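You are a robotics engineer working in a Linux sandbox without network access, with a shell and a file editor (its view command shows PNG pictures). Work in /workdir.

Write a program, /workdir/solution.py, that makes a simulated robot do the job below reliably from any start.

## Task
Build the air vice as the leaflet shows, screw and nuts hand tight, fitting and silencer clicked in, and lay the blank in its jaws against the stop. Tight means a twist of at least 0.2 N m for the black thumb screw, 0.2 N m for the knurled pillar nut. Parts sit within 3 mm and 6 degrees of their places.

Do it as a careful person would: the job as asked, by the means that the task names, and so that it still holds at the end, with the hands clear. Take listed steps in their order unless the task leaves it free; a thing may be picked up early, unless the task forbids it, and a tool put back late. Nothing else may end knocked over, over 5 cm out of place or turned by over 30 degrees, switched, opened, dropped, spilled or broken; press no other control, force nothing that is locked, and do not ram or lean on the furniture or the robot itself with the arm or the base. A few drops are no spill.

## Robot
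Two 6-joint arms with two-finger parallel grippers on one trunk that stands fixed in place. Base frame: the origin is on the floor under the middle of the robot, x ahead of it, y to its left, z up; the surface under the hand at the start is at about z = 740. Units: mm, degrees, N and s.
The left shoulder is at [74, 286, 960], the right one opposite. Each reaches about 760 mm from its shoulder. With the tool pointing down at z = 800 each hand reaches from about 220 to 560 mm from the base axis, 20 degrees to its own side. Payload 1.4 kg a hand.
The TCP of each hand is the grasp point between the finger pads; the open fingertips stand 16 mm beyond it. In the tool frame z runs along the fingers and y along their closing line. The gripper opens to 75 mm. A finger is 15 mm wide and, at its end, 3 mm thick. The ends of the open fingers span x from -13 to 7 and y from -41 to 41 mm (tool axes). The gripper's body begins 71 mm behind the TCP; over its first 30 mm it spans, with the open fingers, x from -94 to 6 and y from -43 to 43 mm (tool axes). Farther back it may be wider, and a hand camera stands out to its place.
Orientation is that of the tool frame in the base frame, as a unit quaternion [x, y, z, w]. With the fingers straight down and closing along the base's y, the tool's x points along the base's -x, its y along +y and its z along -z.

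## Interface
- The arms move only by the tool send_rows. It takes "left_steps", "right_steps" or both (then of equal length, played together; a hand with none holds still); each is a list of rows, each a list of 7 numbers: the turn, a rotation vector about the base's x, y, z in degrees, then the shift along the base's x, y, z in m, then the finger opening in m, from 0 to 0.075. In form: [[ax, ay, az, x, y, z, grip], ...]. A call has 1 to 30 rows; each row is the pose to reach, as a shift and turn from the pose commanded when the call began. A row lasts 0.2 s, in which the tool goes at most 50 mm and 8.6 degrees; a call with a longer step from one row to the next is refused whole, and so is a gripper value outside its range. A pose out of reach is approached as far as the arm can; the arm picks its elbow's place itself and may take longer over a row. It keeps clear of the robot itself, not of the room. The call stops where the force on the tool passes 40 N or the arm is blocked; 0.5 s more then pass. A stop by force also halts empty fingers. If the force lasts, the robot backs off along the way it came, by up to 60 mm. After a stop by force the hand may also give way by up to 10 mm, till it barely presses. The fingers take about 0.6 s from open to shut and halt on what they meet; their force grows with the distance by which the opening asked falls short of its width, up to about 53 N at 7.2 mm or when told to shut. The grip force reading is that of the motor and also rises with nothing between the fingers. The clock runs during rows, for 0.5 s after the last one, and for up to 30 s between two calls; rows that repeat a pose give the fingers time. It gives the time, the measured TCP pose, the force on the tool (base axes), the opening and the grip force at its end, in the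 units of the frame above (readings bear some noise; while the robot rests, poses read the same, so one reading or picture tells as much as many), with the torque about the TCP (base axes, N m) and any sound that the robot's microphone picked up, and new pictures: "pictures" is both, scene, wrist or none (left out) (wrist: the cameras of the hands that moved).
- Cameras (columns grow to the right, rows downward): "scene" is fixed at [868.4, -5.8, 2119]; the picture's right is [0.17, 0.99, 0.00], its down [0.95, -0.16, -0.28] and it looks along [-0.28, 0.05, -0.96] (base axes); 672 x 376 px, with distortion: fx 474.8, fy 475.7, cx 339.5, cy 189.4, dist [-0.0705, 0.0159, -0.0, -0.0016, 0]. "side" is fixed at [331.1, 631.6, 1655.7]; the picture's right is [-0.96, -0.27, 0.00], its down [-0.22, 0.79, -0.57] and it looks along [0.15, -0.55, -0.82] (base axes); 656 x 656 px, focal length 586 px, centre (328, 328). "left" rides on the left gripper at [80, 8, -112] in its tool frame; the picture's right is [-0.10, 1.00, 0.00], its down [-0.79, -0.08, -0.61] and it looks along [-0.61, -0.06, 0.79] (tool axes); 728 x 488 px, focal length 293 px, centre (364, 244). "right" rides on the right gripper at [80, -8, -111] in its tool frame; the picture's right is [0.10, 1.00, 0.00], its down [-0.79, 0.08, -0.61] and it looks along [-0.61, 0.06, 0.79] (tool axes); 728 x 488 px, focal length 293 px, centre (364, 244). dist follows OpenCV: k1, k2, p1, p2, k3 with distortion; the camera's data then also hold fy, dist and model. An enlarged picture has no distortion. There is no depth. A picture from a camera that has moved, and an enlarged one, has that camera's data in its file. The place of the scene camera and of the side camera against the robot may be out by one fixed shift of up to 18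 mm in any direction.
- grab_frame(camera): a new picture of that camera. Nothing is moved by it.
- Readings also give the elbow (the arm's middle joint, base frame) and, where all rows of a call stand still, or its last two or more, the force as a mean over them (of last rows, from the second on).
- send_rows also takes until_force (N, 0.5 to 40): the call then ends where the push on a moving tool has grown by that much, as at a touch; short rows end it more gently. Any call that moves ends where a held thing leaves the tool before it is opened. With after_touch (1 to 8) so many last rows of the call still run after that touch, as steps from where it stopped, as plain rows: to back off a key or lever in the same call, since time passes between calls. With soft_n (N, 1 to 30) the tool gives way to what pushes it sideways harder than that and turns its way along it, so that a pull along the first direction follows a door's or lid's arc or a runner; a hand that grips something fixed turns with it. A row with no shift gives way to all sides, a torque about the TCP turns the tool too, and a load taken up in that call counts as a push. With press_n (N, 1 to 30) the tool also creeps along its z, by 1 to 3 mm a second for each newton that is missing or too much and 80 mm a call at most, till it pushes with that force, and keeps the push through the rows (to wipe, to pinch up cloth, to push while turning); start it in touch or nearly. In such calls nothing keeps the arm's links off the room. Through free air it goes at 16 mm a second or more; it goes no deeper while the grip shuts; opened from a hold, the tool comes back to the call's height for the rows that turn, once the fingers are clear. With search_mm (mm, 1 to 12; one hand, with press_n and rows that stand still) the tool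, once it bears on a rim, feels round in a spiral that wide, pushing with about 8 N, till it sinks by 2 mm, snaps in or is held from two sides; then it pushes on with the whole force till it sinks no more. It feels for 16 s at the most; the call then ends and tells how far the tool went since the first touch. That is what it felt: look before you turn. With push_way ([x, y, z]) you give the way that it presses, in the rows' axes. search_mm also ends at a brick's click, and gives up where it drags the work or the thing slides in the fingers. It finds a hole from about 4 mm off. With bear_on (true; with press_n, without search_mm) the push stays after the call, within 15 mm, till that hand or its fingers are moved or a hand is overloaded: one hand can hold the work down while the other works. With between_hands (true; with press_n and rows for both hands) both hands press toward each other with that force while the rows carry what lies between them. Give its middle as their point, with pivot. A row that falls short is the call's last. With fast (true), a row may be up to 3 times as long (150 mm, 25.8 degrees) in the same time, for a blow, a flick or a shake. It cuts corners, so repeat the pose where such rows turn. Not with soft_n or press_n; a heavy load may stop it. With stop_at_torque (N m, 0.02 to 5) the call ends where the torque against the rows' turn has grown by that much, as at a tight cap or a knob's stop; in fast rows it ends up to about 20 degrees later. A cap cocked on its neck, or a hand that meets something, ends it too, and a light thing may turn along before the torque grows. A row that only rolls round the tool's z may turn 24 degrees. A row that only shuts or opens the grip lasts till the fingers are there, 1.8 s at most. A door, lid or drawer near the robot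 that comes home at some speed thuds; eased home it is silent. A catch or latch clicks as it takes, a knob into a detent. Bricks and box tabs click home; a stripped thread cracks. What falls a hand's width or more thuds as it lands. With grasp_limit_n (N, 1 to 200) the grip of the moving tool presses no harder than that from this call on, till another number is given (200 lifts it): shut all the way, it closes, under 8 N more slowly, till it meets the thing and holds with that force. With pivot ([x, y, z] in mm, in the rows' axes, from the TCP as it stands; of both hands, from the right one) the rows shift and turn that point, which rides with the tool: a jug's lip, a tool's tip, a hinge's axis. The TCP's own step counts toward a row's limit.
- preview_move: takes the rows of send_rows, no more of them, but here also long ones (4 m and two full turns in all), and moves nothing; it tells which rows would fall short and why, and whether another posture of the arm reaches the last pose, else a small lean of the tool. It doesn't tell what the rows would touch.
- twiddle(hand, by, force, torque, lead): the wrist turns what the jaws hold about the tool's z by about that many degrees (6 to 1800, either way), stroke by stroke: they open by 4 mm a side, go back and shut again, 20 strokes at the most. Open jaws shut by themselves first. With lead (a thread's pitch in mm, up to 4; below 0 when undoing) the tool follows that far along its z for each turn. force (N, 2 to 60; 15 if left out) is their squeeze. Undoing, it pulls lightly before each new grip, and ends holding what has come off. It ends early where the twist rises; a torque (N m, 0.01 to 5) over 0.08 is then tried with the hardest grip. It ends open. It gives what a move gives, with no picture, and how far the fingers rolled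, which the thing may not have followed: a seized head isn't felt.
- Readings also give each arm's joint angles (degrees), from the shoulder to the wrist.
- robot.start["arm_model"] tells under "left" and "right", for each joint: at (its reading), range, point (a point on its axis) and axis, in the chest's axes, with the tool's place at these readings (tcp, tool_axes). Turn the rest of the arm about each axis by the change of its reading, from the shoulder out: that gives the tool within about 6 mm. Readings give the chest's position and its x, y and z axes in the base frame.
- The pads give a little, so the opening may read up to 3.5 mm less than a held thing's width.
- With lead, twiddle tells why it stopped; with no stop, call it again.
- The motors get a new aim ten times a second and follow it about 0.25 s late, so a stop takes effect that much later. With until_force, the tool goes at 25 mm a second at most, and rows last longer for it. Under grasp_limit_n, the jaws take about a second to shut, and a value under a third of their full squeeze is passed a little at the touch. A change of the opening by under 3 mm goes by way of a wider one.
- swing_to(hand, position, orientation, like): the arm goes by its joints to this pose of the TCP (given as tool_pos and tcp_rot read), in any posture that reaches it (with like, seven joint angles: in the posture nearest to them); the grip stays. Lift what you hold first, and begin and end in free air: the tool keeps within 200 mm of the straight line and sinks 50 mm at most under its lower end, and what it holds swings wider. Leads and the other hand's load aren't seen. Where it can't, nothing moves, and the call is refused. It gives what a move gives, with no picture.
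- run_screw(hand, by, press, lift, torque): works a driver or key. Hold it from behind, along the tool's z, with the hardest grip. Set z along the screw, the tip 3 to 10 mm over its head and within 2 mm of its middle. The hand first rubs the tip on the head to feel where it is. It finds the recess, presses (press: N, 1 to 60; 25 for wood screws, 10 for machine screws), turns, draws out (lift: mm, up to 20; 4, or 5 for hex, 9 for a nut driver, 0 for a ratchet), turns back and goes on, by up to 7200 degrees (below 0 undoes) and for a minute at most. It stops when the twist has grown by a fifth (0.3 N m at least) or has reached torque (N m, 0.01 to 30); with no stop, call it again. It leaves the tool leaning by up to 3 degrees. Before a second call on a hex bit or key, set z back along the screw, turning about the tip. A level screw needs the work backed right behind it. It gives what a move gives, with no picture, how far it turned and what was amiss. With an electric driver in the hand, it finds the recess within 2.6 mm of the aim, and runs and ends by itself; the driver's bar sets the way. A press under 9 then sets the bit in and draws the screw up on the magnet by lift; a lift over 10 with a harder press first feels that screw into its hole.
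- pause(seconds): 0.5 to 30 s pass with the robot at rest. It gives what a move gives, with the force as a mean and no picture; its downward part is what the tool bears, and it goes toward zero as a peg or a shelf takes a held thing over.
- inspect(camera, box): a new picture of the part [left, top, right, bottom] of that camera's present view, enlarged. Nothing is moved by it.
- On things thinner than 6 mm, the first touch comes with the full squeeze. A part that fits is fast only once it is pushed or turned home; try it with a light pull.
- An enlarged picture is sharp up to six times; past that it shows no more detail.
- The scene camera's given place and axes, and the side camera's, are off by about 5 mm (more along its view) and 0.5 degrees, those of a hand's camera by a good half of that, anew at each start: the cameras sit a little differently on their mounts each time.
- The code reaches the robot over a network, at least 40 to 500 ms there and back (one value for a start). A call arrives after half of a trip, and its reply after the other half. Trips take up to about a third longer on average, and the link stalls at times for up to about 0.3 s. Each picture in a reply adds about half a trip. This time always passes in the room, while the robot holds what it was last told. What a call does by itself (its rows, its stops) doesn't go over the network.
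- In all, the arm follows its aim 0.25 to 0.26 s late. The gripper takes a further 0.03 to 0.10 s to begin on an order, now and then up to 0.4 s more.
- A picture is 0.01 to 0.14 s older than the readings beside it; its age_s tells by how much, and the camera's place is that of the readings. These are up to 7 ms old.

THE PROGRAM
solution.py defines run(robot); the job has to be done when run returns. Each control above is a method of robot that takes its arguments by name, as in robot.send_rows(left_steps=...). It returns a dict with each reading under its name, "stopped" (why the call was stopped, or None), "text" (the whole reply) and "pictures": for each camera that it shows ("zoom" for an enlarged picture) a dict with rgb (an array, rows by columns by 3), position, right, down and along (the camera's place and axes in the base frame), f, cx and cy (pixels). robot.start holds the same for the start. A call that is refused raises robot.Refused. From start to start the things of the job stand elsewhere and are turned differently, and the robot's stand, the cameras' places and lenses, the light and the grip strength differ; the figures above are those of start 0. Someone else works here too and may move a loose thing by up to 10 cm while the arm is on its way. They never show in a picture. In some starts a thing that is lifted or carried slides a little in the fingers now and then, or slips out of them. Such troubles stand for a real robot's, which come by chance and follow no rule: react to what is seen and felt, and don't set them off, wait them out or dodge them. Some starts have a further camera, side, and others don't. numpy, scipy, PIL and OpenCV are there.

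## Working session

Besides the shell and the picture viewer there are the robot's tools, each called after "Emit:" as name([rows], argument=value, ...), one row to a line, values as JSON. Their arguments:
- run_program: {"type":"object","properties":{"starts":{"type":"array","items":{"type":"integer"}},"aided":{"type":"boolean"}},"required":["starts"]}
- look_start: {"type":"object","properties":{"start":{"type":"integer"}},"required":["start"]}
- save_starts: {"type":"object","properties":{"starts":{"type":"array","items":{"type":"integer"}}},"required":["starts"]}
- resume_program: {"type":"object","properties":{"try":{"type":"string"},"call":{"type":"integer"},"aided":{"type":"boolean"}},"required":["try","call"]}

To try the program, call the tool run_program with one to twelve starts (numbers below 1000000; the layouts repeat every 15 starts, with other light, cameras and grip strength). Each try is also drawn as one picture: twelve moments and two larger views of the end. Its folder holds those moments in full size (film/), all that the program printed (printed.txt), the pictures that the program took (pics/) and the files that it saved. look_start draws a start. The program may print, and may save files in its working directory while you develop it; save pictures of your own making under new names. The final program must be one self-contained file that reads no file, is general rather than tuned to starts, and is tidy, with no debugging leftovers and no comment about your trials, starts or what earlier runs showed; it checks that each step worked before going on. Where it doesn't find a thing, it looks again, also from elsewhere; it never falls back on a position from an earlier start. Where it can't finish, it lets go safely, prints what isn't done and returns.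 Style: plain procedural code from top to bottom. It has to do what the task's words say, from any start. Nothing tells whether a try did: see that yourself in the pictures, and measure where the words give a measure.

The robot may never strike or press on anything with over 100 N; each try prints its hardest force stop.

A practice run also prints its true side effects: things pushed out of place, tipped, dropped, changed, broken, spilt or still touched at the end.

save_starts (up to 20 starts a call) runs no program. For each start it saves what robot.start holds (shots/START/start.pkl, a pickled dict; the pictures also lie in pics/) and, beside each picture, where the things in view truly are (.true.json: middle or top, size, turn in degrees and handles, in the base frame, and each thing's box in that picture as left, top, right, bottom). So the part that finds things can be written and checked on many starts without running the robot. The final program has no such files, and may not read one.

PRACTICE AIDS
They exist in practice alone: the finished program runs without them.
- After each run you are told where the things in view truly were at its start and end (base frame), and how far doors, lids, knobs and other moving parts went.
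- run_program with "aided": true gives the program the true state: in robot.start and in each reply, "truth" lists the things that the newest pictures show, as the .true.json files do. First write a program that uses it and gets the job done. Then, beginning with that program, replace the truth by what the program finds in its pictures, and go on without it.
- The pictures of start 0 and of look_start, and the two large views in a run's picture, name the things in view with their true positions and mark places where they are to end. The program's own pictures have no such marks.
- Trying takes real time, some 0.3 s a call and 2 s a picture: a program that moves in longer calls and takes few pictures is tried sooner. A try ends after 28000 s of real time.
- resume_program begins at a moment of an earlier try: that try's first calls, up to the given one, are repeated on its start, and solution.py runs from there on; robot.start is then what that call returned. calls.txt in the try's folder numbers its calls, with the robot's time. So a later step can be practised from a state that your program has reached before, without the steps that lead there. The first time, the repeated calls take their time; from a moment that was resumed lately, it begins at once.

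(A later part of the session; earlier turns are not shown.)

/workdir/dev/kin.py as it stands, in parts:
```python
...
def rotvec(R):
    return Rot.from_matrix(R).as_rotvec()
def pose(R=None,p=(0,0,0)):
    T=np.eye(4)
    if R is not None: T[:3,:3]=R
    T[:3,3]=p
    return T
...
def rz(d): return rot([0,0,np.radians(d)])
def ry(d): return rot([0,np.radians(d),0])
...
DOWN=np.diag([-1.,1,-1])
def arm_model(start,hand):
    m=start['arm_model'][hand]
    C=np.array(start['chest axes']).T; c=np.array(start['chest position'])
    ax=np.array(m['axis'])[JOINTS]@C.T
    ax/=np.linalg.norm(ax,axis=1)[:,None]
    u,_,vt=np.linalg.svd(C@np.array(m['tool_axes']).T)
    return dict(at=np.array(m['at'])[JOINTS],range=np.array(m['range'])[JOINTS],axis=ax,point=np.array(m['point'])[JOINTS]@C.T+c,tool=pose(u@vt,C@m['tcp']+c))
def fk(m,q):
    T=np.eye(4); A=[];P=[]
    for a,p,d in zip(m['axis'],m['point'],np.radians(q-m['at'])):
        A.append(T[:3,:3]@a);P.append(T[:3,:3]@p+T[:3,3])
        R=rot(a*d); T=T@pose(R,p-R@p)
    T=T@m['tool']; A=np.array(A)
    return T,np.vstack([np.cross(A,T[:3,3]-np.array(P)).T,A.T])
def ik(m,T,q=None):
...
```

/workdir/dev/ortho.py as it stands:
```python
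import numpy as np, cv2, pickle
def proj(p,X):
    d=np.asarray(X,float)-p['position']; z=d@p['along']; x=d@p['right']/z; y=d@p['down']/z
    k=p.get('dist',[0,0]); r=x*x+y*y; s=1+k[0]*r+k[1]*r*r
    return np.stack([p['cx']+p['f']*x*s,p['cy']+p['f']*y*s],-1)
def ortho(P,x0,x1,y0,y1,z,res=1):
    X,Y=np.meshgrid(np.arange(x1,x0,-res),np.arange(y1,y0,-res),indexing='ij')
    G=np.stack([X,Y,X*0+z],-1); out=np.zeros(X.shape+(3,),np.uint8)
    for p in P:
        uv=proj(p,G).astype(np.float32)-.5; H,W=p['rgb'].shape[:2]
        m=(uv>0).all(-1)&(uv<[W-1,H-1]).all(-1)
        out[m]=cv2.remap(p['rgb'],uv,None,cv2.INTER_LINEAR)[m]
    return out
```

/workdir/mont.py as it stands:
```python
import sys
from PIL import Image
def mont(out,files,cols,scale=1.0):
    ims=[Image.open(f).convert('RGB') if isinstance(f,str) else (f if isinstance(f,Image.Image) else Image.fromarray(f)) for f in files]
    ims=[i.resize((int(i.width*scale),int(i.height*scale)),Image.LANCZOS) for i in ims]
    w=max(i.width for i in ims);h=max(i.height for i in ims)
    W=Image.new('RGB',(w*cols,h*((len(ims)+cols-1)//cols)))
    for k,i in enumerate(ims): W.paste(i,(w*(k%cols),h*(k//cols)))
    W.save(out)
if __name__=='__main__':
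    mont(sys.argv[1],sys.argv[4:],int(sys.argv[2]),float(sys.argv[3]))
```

View /workdir/v/a.png

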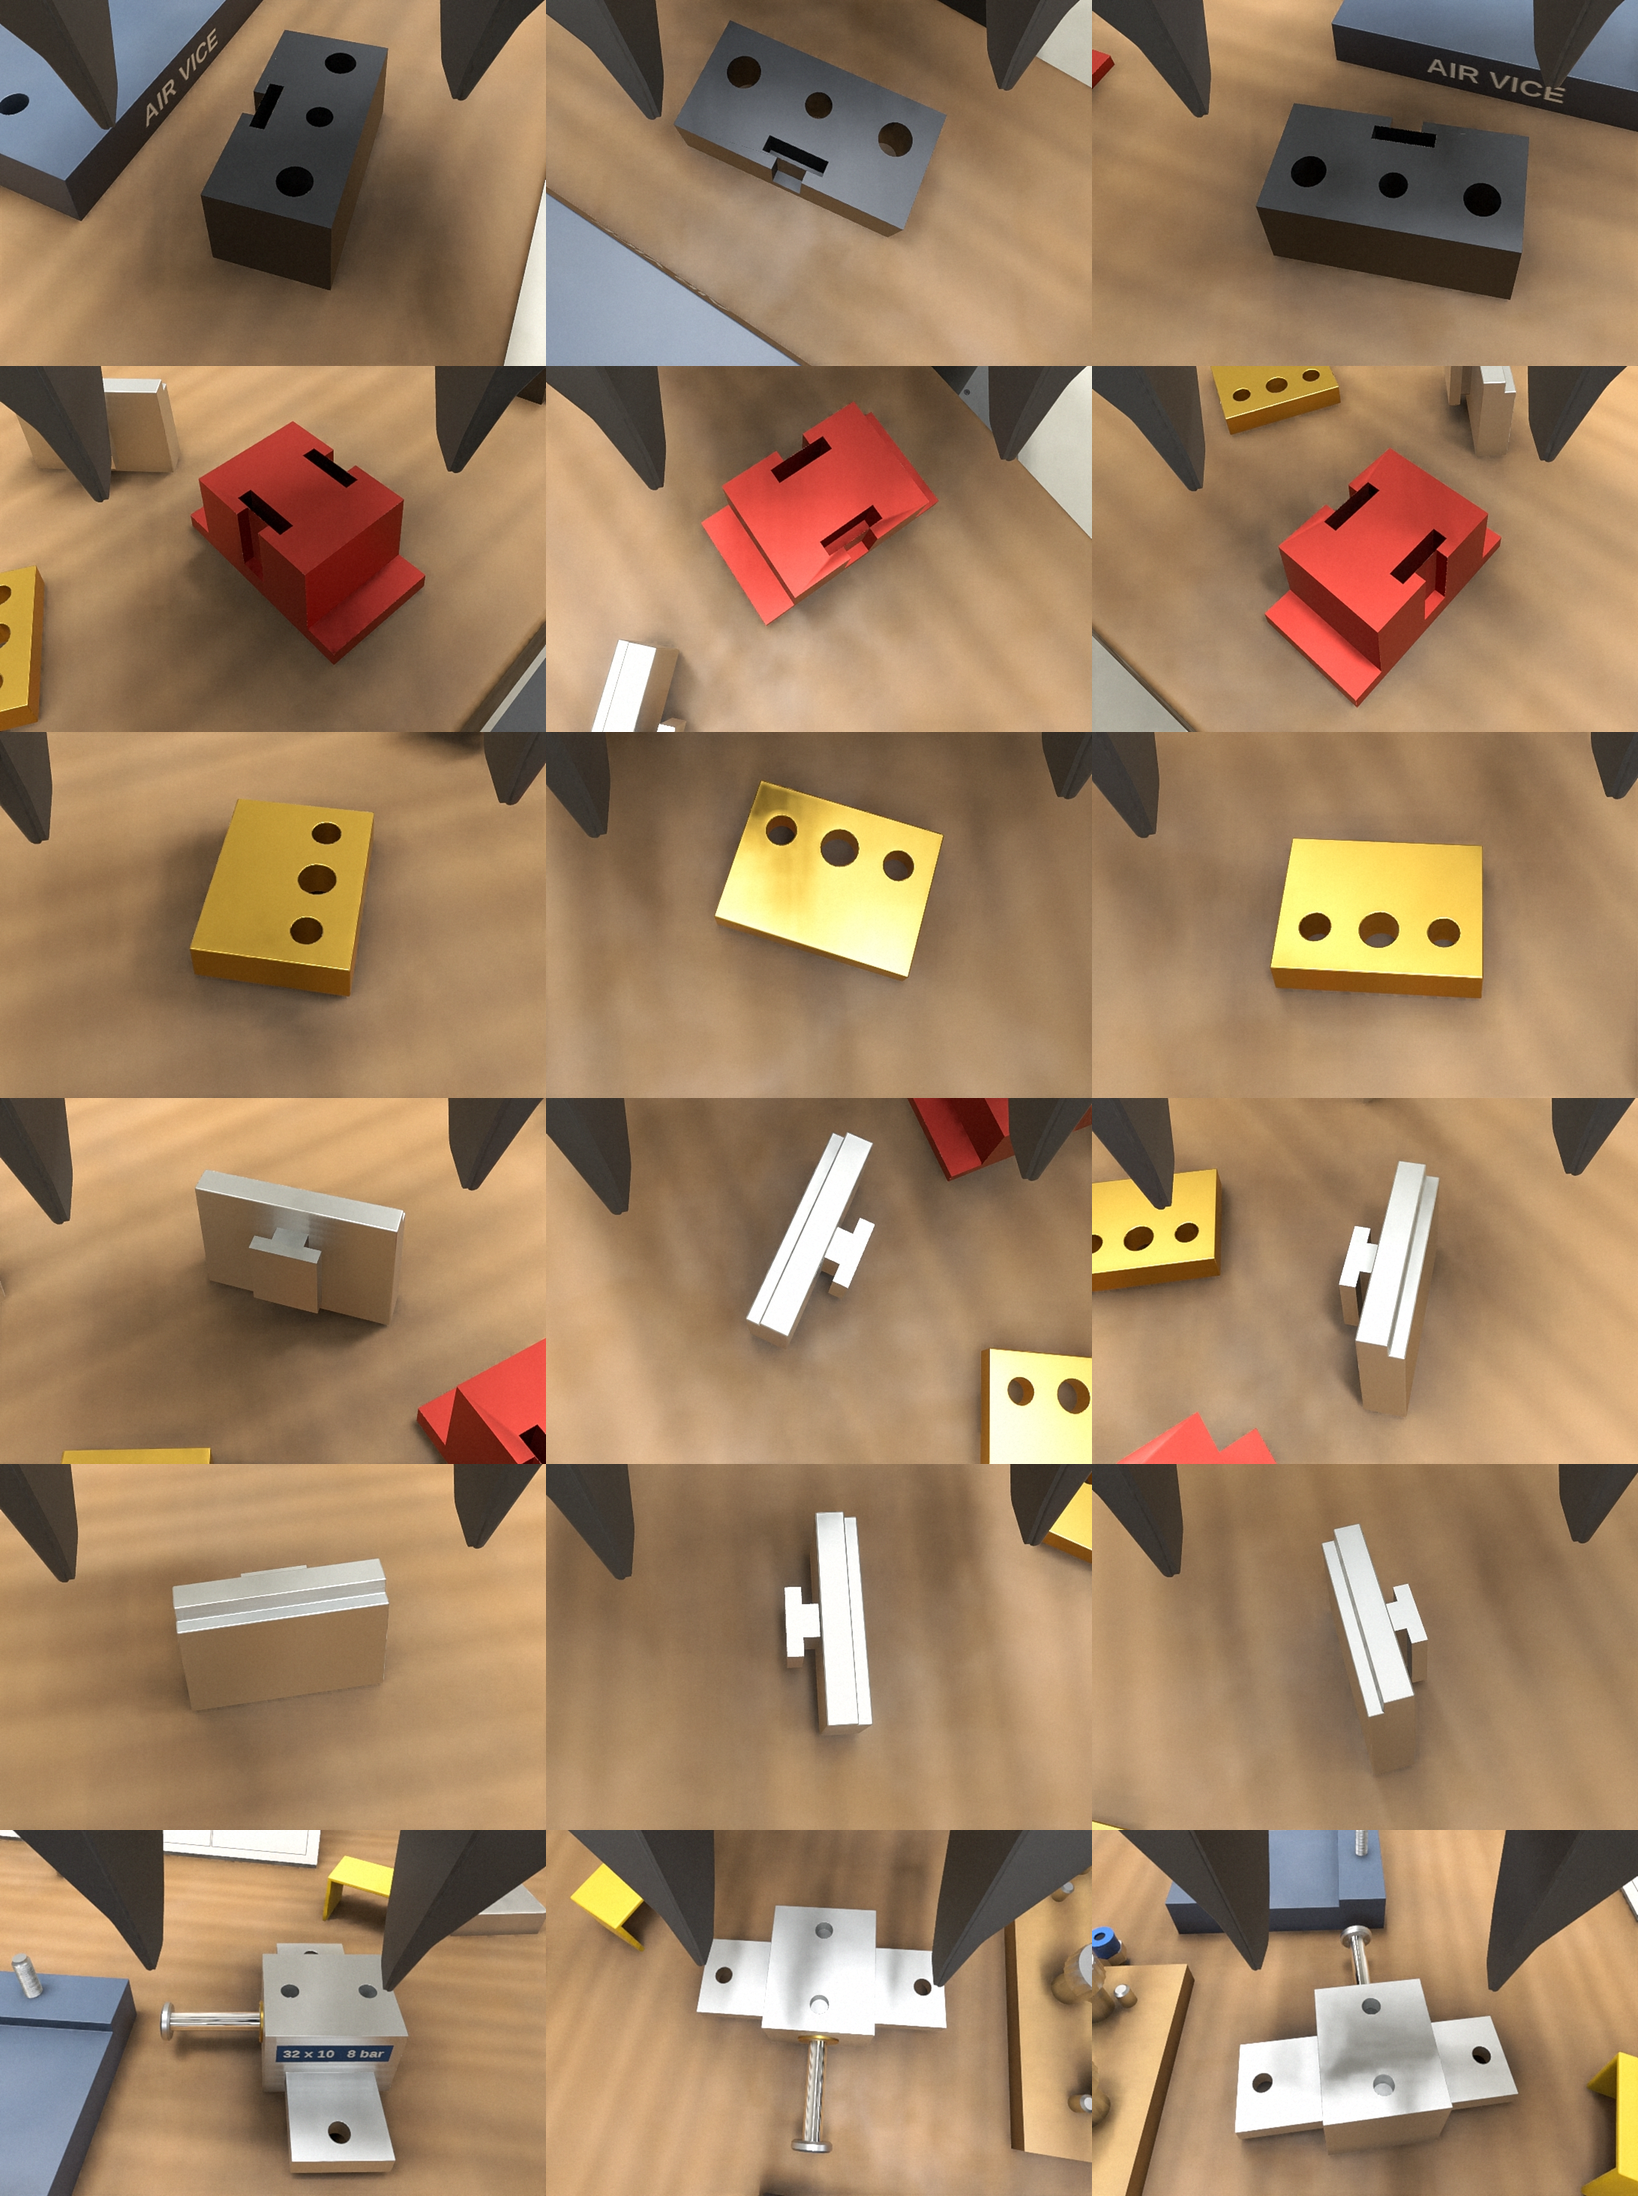

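```bash
cd /workdir
python3 -c "
import pickle
from mont import mont
D=pickle.load(open('runs/008_start2/D.pkl','rb'))
mont('v/a.png',[D[k][i][3]['rgb'][::-1,::-1].copy() for k,i in (('baseL',0),('baseL',2),('baseM',0),('baseR',0),('baseR',1),('guard',0),('blank',0),('screw',0),('nut',0),('pin',0),('dowel',0),('decoy',0),('fit',0),('sil',0),('guard',1))],3,.85)
"
```

```text
(no output)
```

View /workdir/v/a.png

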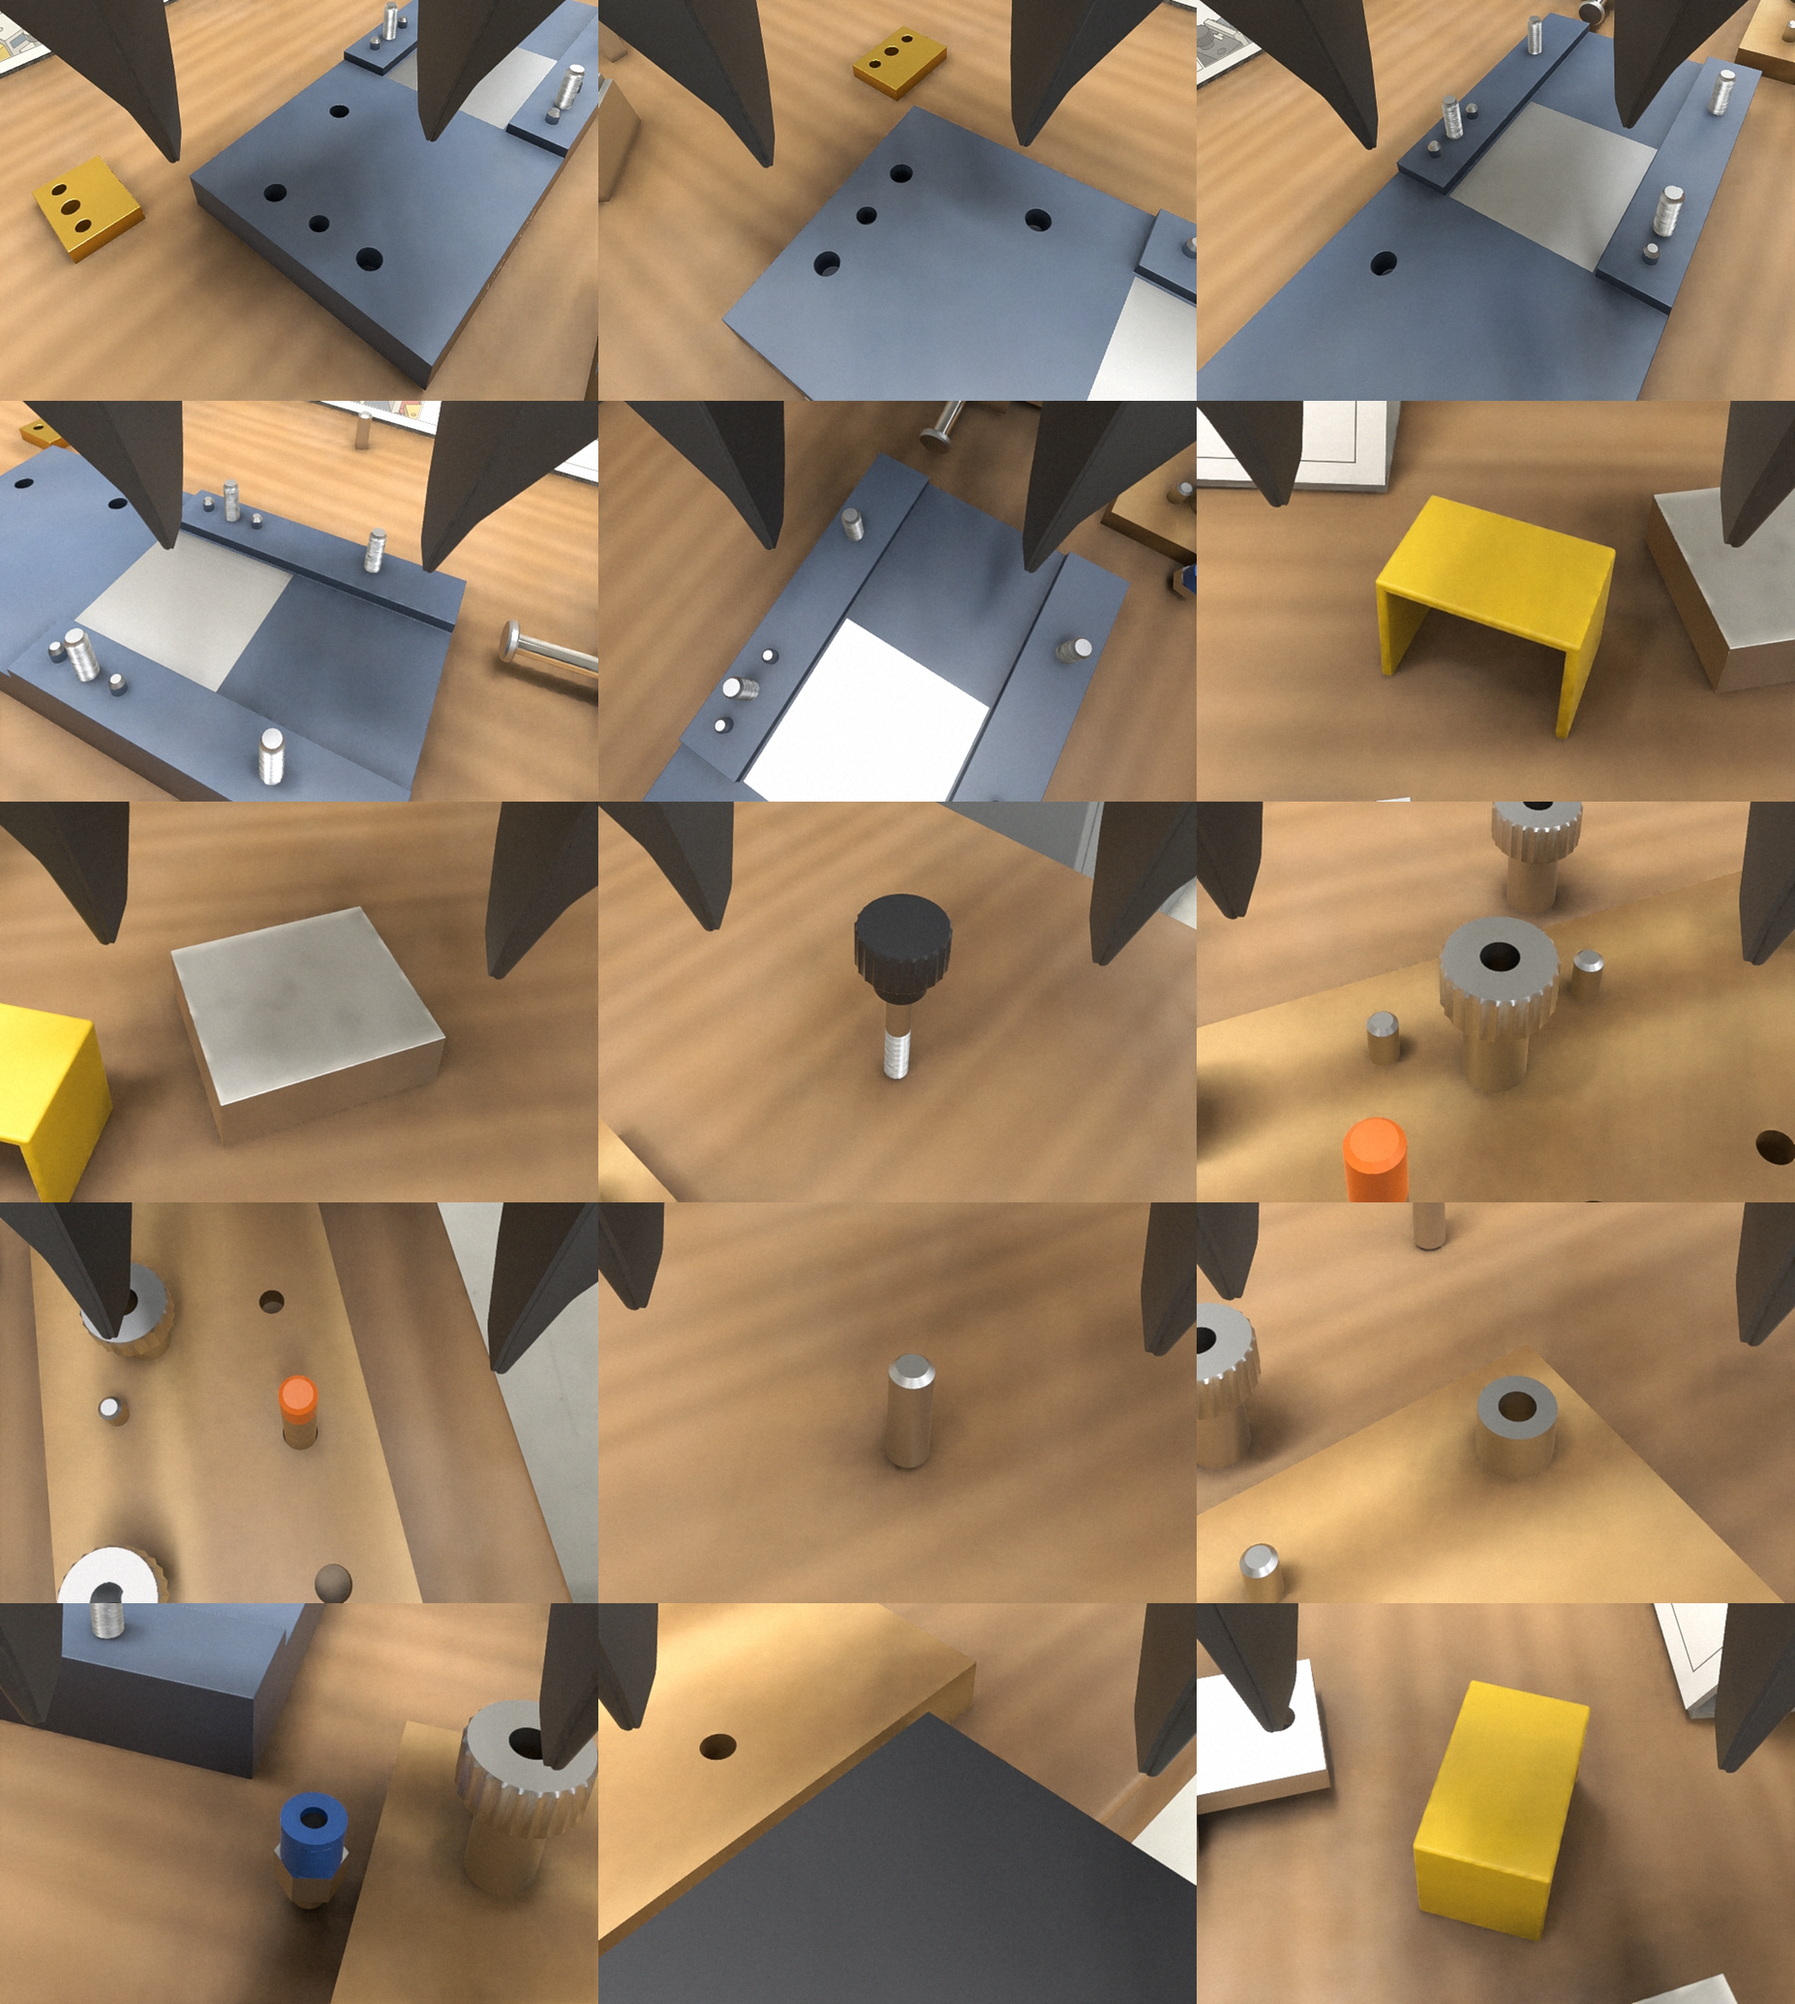

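```bash
cd /workdir/dev
python3 -c "
from ortho import *
from kin import *
import sys; sys.path.insert(0,'..')
from mont import mont
def lo(P,c,yaw,z,w,h,s):
    X,Y=np.meshgrid((np.arange(w*s)+.5)/s-w/2,h/2-(np.arange(h*s)+.5)/s)
    G=np.stack([X,Y,X*0],-1)@rz(yaw).T+[c[0],c[1],z]; out=np.zeros(X.shape+(3,),np.uint8)
    for p in P:
        uv=proj(p,G).astype(np.float32)-.5; H,W=p['rgb'].shape[:2]
        m=(uv>0).all(-1)&(uv<[W-1,H-1]).all(-1)
        out[m]=cv2.remap(p['rgb'],uv,None,cv2.INTER_CUBIC)[m]
    return out
P=pickle.load(open('../runs/007_start9/D.pkl','rb'))['scene']
a=lo(P,(545,145),-90,762,300,150,4); b=lo(P,(656,-102),-159,782,150,150,4); c=lo(P,(453,-162),-90,756,300,125,4); d=lo(P,(422,466),138,772,75,125,4); e=lo(P,(488,364),-36,772,75,125,4)
cv2.imwrite('../v/a.png',np.vstack([np.hstack([a,b]),np.hstack([c,d,e])])[...,::-1])
"
```

```text
(no output)
```

View /workdir/v/a.png

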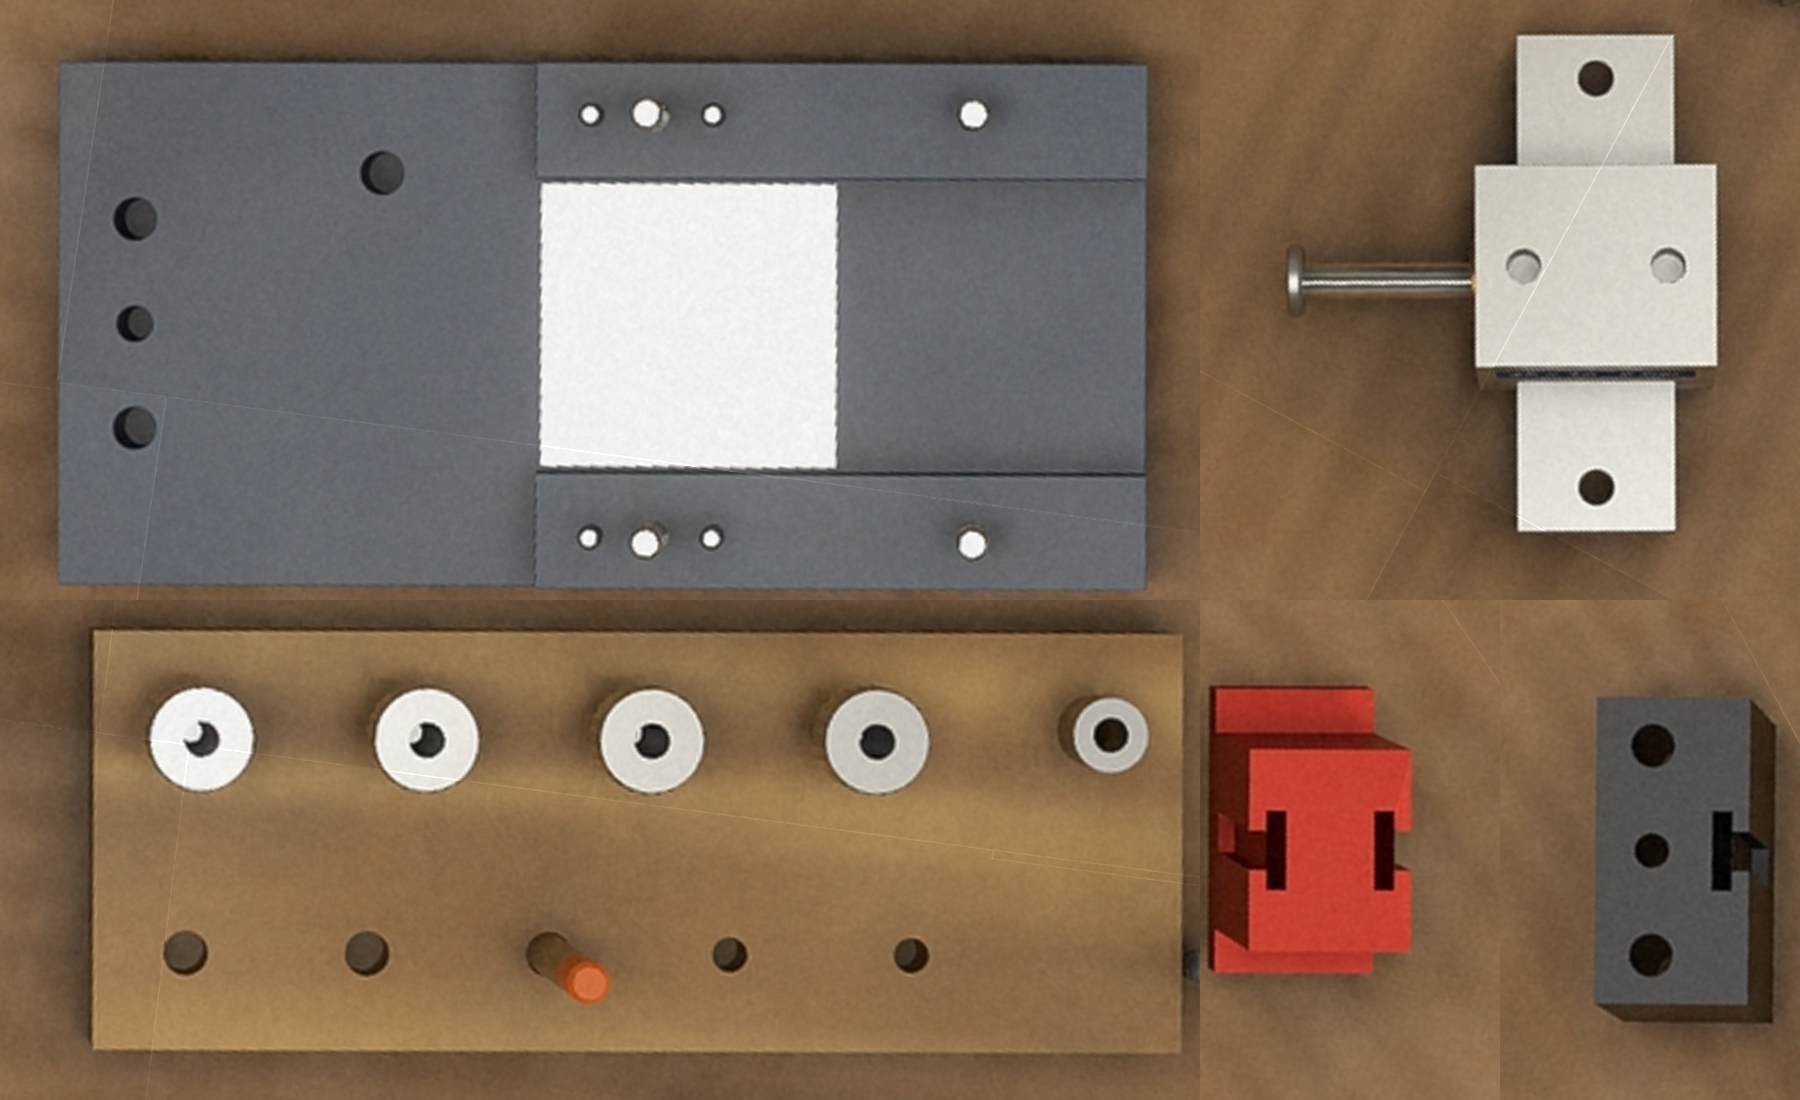

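```bash
cd /workdir
cat > solution.py <<'E'
import numpy as np, time, os, sys, pickle
sys.path.insert(0,'/workdir/dev')
from kin import *
from ortho import proj
np.set_printoptions(precision=2,suppress=True,linewidth=200,floatmode='fixed')
def run(robot):
    h='left'; m=arm_model(robot.start,h); D=[]; log=open('log.txt','w')
    Q=lambda R:list(Rot.from_matrix(R).as_quat())
    robot.swing_to(hand='right',position=[90,-520,980],orientation=Q(rz(-80)@DOWN))
    for roll,g in ((0,.075),(0,.02),(90,.075),(-90,.075)):
        R=rz(-25)@ry(-90)@DOWN@rz(roll)
        robot.swing_to(hand=h,position=[620,30,1100],orientation=Q(R))
        r=robot.send_rows(left_steps=[[0,0,0,0,0,0,g]]*10,pictures='both')
        e=[r]
        for cam,w in (('scene',110),('side',130)):
            u,v=proj(robot.start['pictures'][cam],np.array([620,30,1100])+R@[-15,0,-110])
            e.append(robot.inspect(camera=cam,box=[int(u-w),int(v-w*.7),int(u+w),int(v+w*.7)])['pictures']['zoom'])
        D.append(e)
    pickle.dump(D,open('D.pkl','wb'))
    T0=pose(rz(-20)@ry(-30)@DOWN,[570,120,880]); q0=ik(m,T0)
    S={'cmd':T0}
    def show(tag,r):
        T=pose(Rot.from_quat(r['left_tcp_rot']).as_matrix(),r['left_tool_pos'])
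        q=ik(m,T,q0); qc=ik(m,S['cmd'],q0); J=fk(m,q)[1]
        tau=J[:3].T@np.array(r.get('left_mean force',r['left_force']))/1000+J[3:].T@r['left_moment']
        print(tag,r['time_s'],'dp',T[:3,3]-T0[:3,3],'q-qc',q-qc,'tau',tau,file=log)
    def send(Ts):
        C=S['cmd']
        r=robot.send_rows(left_steps=[list(np.degrees(rotvec(T[:3,:3]@C[:3,:3].T)))+list((T[:3,3]-C[:3,3])/1000)+[.075] for T in Ts])
        S['cmd']=Ts[-1]; return r
    show('swing',robot.swing_to(hand=h,position=list(T0[:3,3]),orientation=Q(T0[:3,:3])))
    for s in (.5,1,2,4,8): show('pause',robot.pause(seconds=s))
    show('still',send([T0]*5));show('still',send([T0]*10))
    sh=lambda d:pose(None,d)@T0
    for ax in range(3):
        for d in (1,2,4,8,16,15,14,12,8,0): show('ax%d %d'%(ax,d),send([sh(np.eye(3)[ax]*d)]*2))
    for sg in (1,-1):
        show('far',send([fk(m,q0+sg*2)[0],fk(m,q0+sg*4)[0],fk(m,q0+sg*4)[0]]))
        show('back',send([fk(m,q0+sg*2)[0],T0]))
        for s in (.5,1,4): show('pause',robot.pause(seconds=s))
        show('still',send([T0]*10))
E
```

```text
(no output)
```

Emit:
run_program(starts=[9], aided=true)

```text
start 9: the program ran to its end; ended at 118 s after 67 calls; force stops 0; side effects: none; picture: runs/009_start9/film.png
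truly, at the start (base frame, mm): short dowel pin middle [528.0, -300.0, 755.0], turned -70.0 degrees; short dowel pin middle [419.0, 36.0, 755.0], turned 34.0 degrees; fixed jaw middle [488.0, 364.0, 756.0], turned -36.0 degrees; sliding jaw middle [422.0, 466.0, 756.0], turned 138.0 degrees; keeper strip middle [680.0, 285.0, 745.0], turned 46.0 degrees; stepped soft jaw middle [575.0, 486.0, 760.0], turned -52.0 degrees; keeper strip middle [697.0, 418.0, 745.0], turned 123.0 degrees; stepped soft jaw middle [505.0, 553.0, 760.0], turned -162.0 degrees; air cylinder middle [656.0, -102.0, 761.0], turned -159.0 degrees; rod guard middle [439.0, -393.0, 758.0], turned 116.0 degrees; orange tipped stop pin middle [425.0, -142.0, 777.0], turned -90.0 degrees; trial blank middle [608.0, -238.0, 750.0], turned 39.0 degrees; black thumb screw middle [421.0, -307.0, 773.0], turned -23.0 degrees; knurled pillar nut middle [481.0, -52.0, 774.0], turned -90.0 degrees; knurled pillar nut middle [481.0, -106.0, 774.0], turned -90.0 degrees; knurled pillar nut middle [481.0, -160.0, 774.0], turned -90.0 degrees
truly, at the end (base frame, mm): short dowel pin middle [528.0, -300.0, 755.0], turned -70.0 degrees; fixed jaw middle [488.0, 364.0, 756.0], turned -36.0 degrees; sliding jaw middle [422.0, 466.0, 756.0], turned 138.0 degrees; keeper strip middle [680.0, 285.0, 745.0], turned 46.0 degrees; stepped soft jaw middle [575.0, 486.0, 760.0], turned -52.0 degrees; keeper strip middle [697.0, 418.0, 745.0], turned 123.0 degrees; stepped soft jaw middle [505.0, 553.0, 760.0], turned -162.0 degrees; air cylinder middle [656.0, -102.0, 761.0], turned -159.0 degrees; rod guard middle [439.0, -393.0, 758.0], turned 116.0 degrees; orange tipped stop pin middle [425.0, -142.0, 777.0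], turned -90.0 degrees; trial blank middle [608.0, -238.0, 750.0], turned 39.0 degrees; black thumb screw middle [421.0, -307.0, 773.0], turned -23.0 degrees; knurled pillar nut middle [481.0, -52.0, 774.0], turned -90.0 degrees; knurled pillar nut middle [481.0, -106.0, 774.0], turned -90.0 degrees; knurled pillar nut middle [481.0, -160.0, 774.0], turned -90.0 degrees; knurled pillar nut middle [481.0, -214.0, 774.0], turned -90.0 degrees
```

```bash
cd /workdir; cat runs/009*/log.txt | sed 's/  */ /g'; python3 -c "
import pickle
from mont import mont
D=pickle.load(open('runs/009_start9/D.pkl','rb'))
mont('v/a.png',[e[1]['rgb'] for e in D],2,1.3)
"
```

```text
swing 28.2 dp [ 3.20 -10.20 3.50] q-qc [ 0.30 -0.92 1.71 -3.28 -0.88 4.04] tau [ 0.53 1.62 3.30 2.47 -0.21 0.03]
pause 29.5 dp [-2.40 -4.40 2.80] q-qc [ 0.32 -0.95 1.24 -0.91 -0.51 0.53] tau [ 0.40 1.64 3.08 2.25 -0.20 0.09]
pause 31.4 dp [-2.20 -4.30 2.90] q-qc [ 0.30 -0.92 1.15 -0.86 -0.52 0.51] tau [ 0.32 1.58 2.98 2.18 -0.17 0.08]
pause 34.2 dp [-1.90 -4.20 3.10] q-qc [ 0.28 -0.86 1.00 -0.77 -0.54 0.49] tau [ 0.23 1.53 2.86 2.08 -0.15 0.08]
pause 39.1 dp [-1.60 -4.20 3.30] q-qc [ 0.23 -0.81 0.87 -0.71 -0.67 0.48] tau [ 0.20 1.36 2.62 1.93 -0.11 0.10]
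pause 48.0 dp [-0.90 -3.50 3.70] q-qc [ 0.17 -0.69 0.58 -0.51 -0.56 0.50] tau [ 0.17 1.18 2.32 1.72 -0.12 0.10]
still 49.8 dp [-0.80 -3.50 3.70] q-qc [ 0.18 -0.89 1.00 -0.95 -0.52 0.50] tau [ 0.05 1.05 2.13 1.63 -0.10 0.07]
still 52.7 dp [-0.70 -3.40 3.80] q-qc [ 0.16 -0.88 0.95 -0.92 -0.53 0.49] tau [ 0.33 0.91 1.95 1.48 -0.15 0.06]
ax0 1 53.9 dp [-0.60 -3.40 4.40] q-qc [ 0.19 -1.02 1.03 -0.74 -0.53 0.52] tau [ 0.07 1.71 3.36 2.52 -0.11 0.05]
ax0 2 55.2 dp [ 0.50 -3.60 5.70] q-qc [ 0.21 -1.17 1.05 -0.75 -0.51 0.51] tau [ 0.33 0.95 2.85 2.38 -0.21 0.12]
ax0 4 56.4 dp [ 3.10 -4.40 7.80] q-qc [ 0.30 -1.36 1.02 -0.86 -0.41 0.57] tau [ 0.82 1.22 3.02 2.45 -0.34 0.19]
ax0 8 57.7 dp [ 6.70 -4.80 7.10] q-qc [ 0.34 -1.30 1.06 -0.84 -0.44 0.51] tau [ 0.34 1.38 3.35 2.74 -0.15 0.05]
ax0 16 59.0 dp [16.30 -4.00 8.10] q-qc [ 0.24 -1.11 0.55 -0.62 -0.34 0.50] tau [ 0.49 1.85 3.67 2.97 -0.20 0.17]
ax0 15 60.2 dp [15.80 -3.70 7.90] q-qc [ 0.22 -0.83 0.05 -0.27 -0.26 0.45] tau [ 0.36 0.51 1.90 1.76 -0.18 0.09]
ax0 14 61.5 dp [15.70 -3.80 7.90] q-qc [ 0.20 -0.56 -0.43 -0.06 -0.27 0.44] tau [ 0.14 0.03 0.36 0.35 -0.08 0.06]
ax0 12 62.7 dp [15.50 -3.70 7.80] q-qc [ 0.12 -0.06 -1.31 0.32 -0.31 0.37] tau [ 0.53 -0.61 -0.88 -0.64 -0.23 0.14]
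ax0 8 64.2 dp [ 7.30 -1.40 -3.60] q-qc [-0.02 0.76 -0.73 0.59 -0.55 0.13] tau [ 0.13 -1.16 -2.37 -1.87 -0.10 0.08]
ax0 0 65.4 dp [ -3.30 0.00 -15.50] q-qc [-0.08 2.06 -0.76 0.87 -0.62 0.02] tau [-0.65 -0.46 -2.50 -2.30 0.15 -0.07]
ax1 1 66.7 dp [ -2.50 0.30 -14.10] q-qc [-0.02 2.12 -1.15 1.06 -0.58 0.04] tau [-0.24 -0.52 -2.62 -2.40 0.03 -0.07]
ax1 2 67.9 dp [ -3.00 0.80 -13.50] q-qc [ 0.10 1.91 -0.89 0.92 -0.39 0.11] tau [-0.02 -1.18 -3.18 -2.62 -0.03 -0.01]
ax1 4 69.2 dp [ -3.20 2.50 -13.00] q-qc [ 0.14 1.88 -0.95 1.02 -0.30 0.39] tau [-0.17 -0.20 -2.46 -2.37 -0.02 0.04]
ax1 8 70.5 dp [ -3.30 4.50 -13.00] q-qc [ 0.37 1.91 -0.96 0.89 -0.16 0.58] tau [ 0.42 -0.64 -2.55 -2.24 -0.11 0.11]
ax1 16 71.8 dp [ -2.40 15.00 -13.30] q-qc [ 0.23 1.98 -1.01 0.94 0.29 0.55] tau [ 0.23 -1.40 -3.45 -2.76 -0.03 0.09]
ax1 15 73.3 dp [ -2.50 15.10 -13.60] q-qc [ 0.11 1.89 -0.78 0.81 0.20 0.34] tau [-0.07 -1.14 -3.21 -2.63 0.04 0.04]
ax1 14 74.5 dp [ -2.50 14.90 -13.60] q-qc [ 0.02 1.82 -0.67 0.76 0.16 0.26] tau [ 0.24 -1.11 -3.27 -2.70 -0.03 0.02]
ax1 12 75.8 dp [ -2.80 13.70 -13.40] q-qc [-0.10 1.66 -0.44 0.68 -0.04 0.08] tau [ 0.20 -0.05 -1.18 -1.15 -0.07 0.05]
ax1 8 77.1 dp [ -3.20 12.30 -13.50] q-qc [-0.37 1.33 0.18 0.38 -0.22 -0.29] tau [-0.03 0.62 -0.31 -0.59 -0.01 -0.05]
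ax1 0 78.3 dp [ -5.30 2.80 -12.20] q-qc [-0.24 0.67 1.08 -0.04 -0.60 -0.53] tau [-0.00 1.83 1.92 1.05 -0.06 -0.04]
ax2 1 79.6 dp [ -5.00 2.70 -11.70] q-qc [-0.23 0.66 1.26 -0.32 -0.56 -0.42] tau [-0.79 1.97 1.84 0.87 0.23 -0.16]
ax2 2 80.9 dp [-2.30 1.60 -8.30] q-qc [-0.22 0.72 0.78 -0.49 -0.58 -0.42] tau [ 0.52 1.63 1.88 1.07 -0.17 -0.04]
ax2 4 82.2 dp [-2.10 1.60 -7.80] q-qc [-0.23 0.82 0.94 -0.75 -0.61 -0.54] tau [-0.55 1.75 2.31 1.44 0.14 -0.09]
ax2 8 83.5 dp [-1.70 1.40 -4.40] q-qc [-0.22 0.93 0.88 -0.80 -0.61 -0.53] tau [-0.17 1.62 1.83 1.02 0.01 -0.09]
ax2 16 84.7 dp [-1.40 1.40 1.10] q-qc [-0.21 1.28 0.76 -0.79 -0.53 -0.54] tau [ 0.08 1.67 1.74 0.91 -0.09 -0.08]
ax2 15 86.0 dp [-1.50 1.40 1.20] q-qc [-0.21 1.23 0.60 -0.58 -0.52 -0.54] tau [ 0.07 1.58 1.66 0.89 0.00 -0.09]
ax2 14 87.3 dp [-1.40 1.30 1.40] q-qc [-0.20 1.23 0.32 -0.30 -0.52 -0.53] tau [-0.34 1.14 1.27 0.71 0.11 -0.09]
ax2 12 88.5 dp [-1.50 1.20 1.60] q-qc [-0.18 1.16 -0.05 0.14 -0.51 -0.52] tau [-0.36 0.06 -0.39 -0.46 0.07 -0.08]
ax2 8 89.8 dp [-1.30 1.60 1.60] q-qc [-0.23 0.93 -0.54 0.74 -0.49 -0.45] tau [-0.35 -0.04 -0.79 -0.75 0.07 -0.08]
ax2 0 91.0 dp [-1.00 1.00 -2.20] q-qc [-0.20 0.53 -0.68 0.91 -0.56 -0.53] tau [-0.05 -1.20 -2.33 -1.75 -0.02 -0.06]
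far 92.5 dp [-46.30 -12.00 -52.40] q-qc [-0.16 -1.09 0.48 -1.28 -0.70 -0.53] tau [ 0.10 -0.91 -0.58 -0.13 -0.08 -0.04]
back 93.8 dp [-13.10 4.50 -22.10] q-qc [ 0.30 0.75 2.75 -0.12 1.20 1.08] tau [-0.44 1.20 0.57 0.03 0.17 0.05]
pause 95.1 dp [-10.40 2.50 -18.00] q-qc [ 0.27 0.47 2.55 -0.55 0.68 0.78] tau [0.12 1.30 0.79 0.18 0.01 0.07]
pause 96.9 dp [-10.20 2.40 -17.70] q-qc [ 0.27 0.52 2.40 -0.44 0.68 0.78] tau [ 0.17 1.28 0.75 0.17 -0.03 0.08]
pause 101.8 dp [ -9.50 2.40 -16.80] q-qc [ 0.21 0.49 2.29 -0.46 0.56 0.73] tau [ 0.19 1.14 0.70 0.17 -0.02 0.07]
still 104.7 dp [ -9.20 2.40 -16.30] q-qc [ 0.20 0.54 2.08 -0.31 0.56 0.72] tau [0.10 1.17 0.75 0.22 0.05 0.07]
far 106.1 dp [41.70 19.20 53.10] q-qc [ 0.16 1.97 -0.56 0.74 0.90 0.84] tau [-0.03 0.78 0.54 0.21 0.08 0.05]
back 107.4 dp [10.40 -1.50 15.40] q-qc [-0.45 -0.67 -1.34 -0.86 -1.12 -1.26] tau [-0.26 -1.32 -0.89 -0.31 0.06 -0.11]
pause 108.8 dp [ 8.60 0.10 12.80] q-qc [-0.43 -0.53 -1.23 -0.46 -0.62 -0.87] tau [-0.28 -1.32 -1.15 -0.57 0.05 -0.10]
pause 110.6 dp [ 8.50 0.20 12.50] q-qc [-0.43 -0.56 -1.11 -0.55 -0.62 -0.88] tau [-0.10 -1.25 -0.97 -0.42 -0.03 -0.06]
pause 115.5 dp [ 8.00 0.10 11.80] q-qc [-0.40 -0.66 -0.78 -0.79 -0.61 -0.85] tau [-0.11 -1.01 -0.62 -0.19 0.00 -0.09]
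still 118.3 dp [ 7.80 0.10 11.40] q-qc [-0.40 -0.59 -0.85 -0.68 -0.62 -0.85] tau [-0.09 -0.86 -0.45 -0.08 -0.01 -0.07]
```

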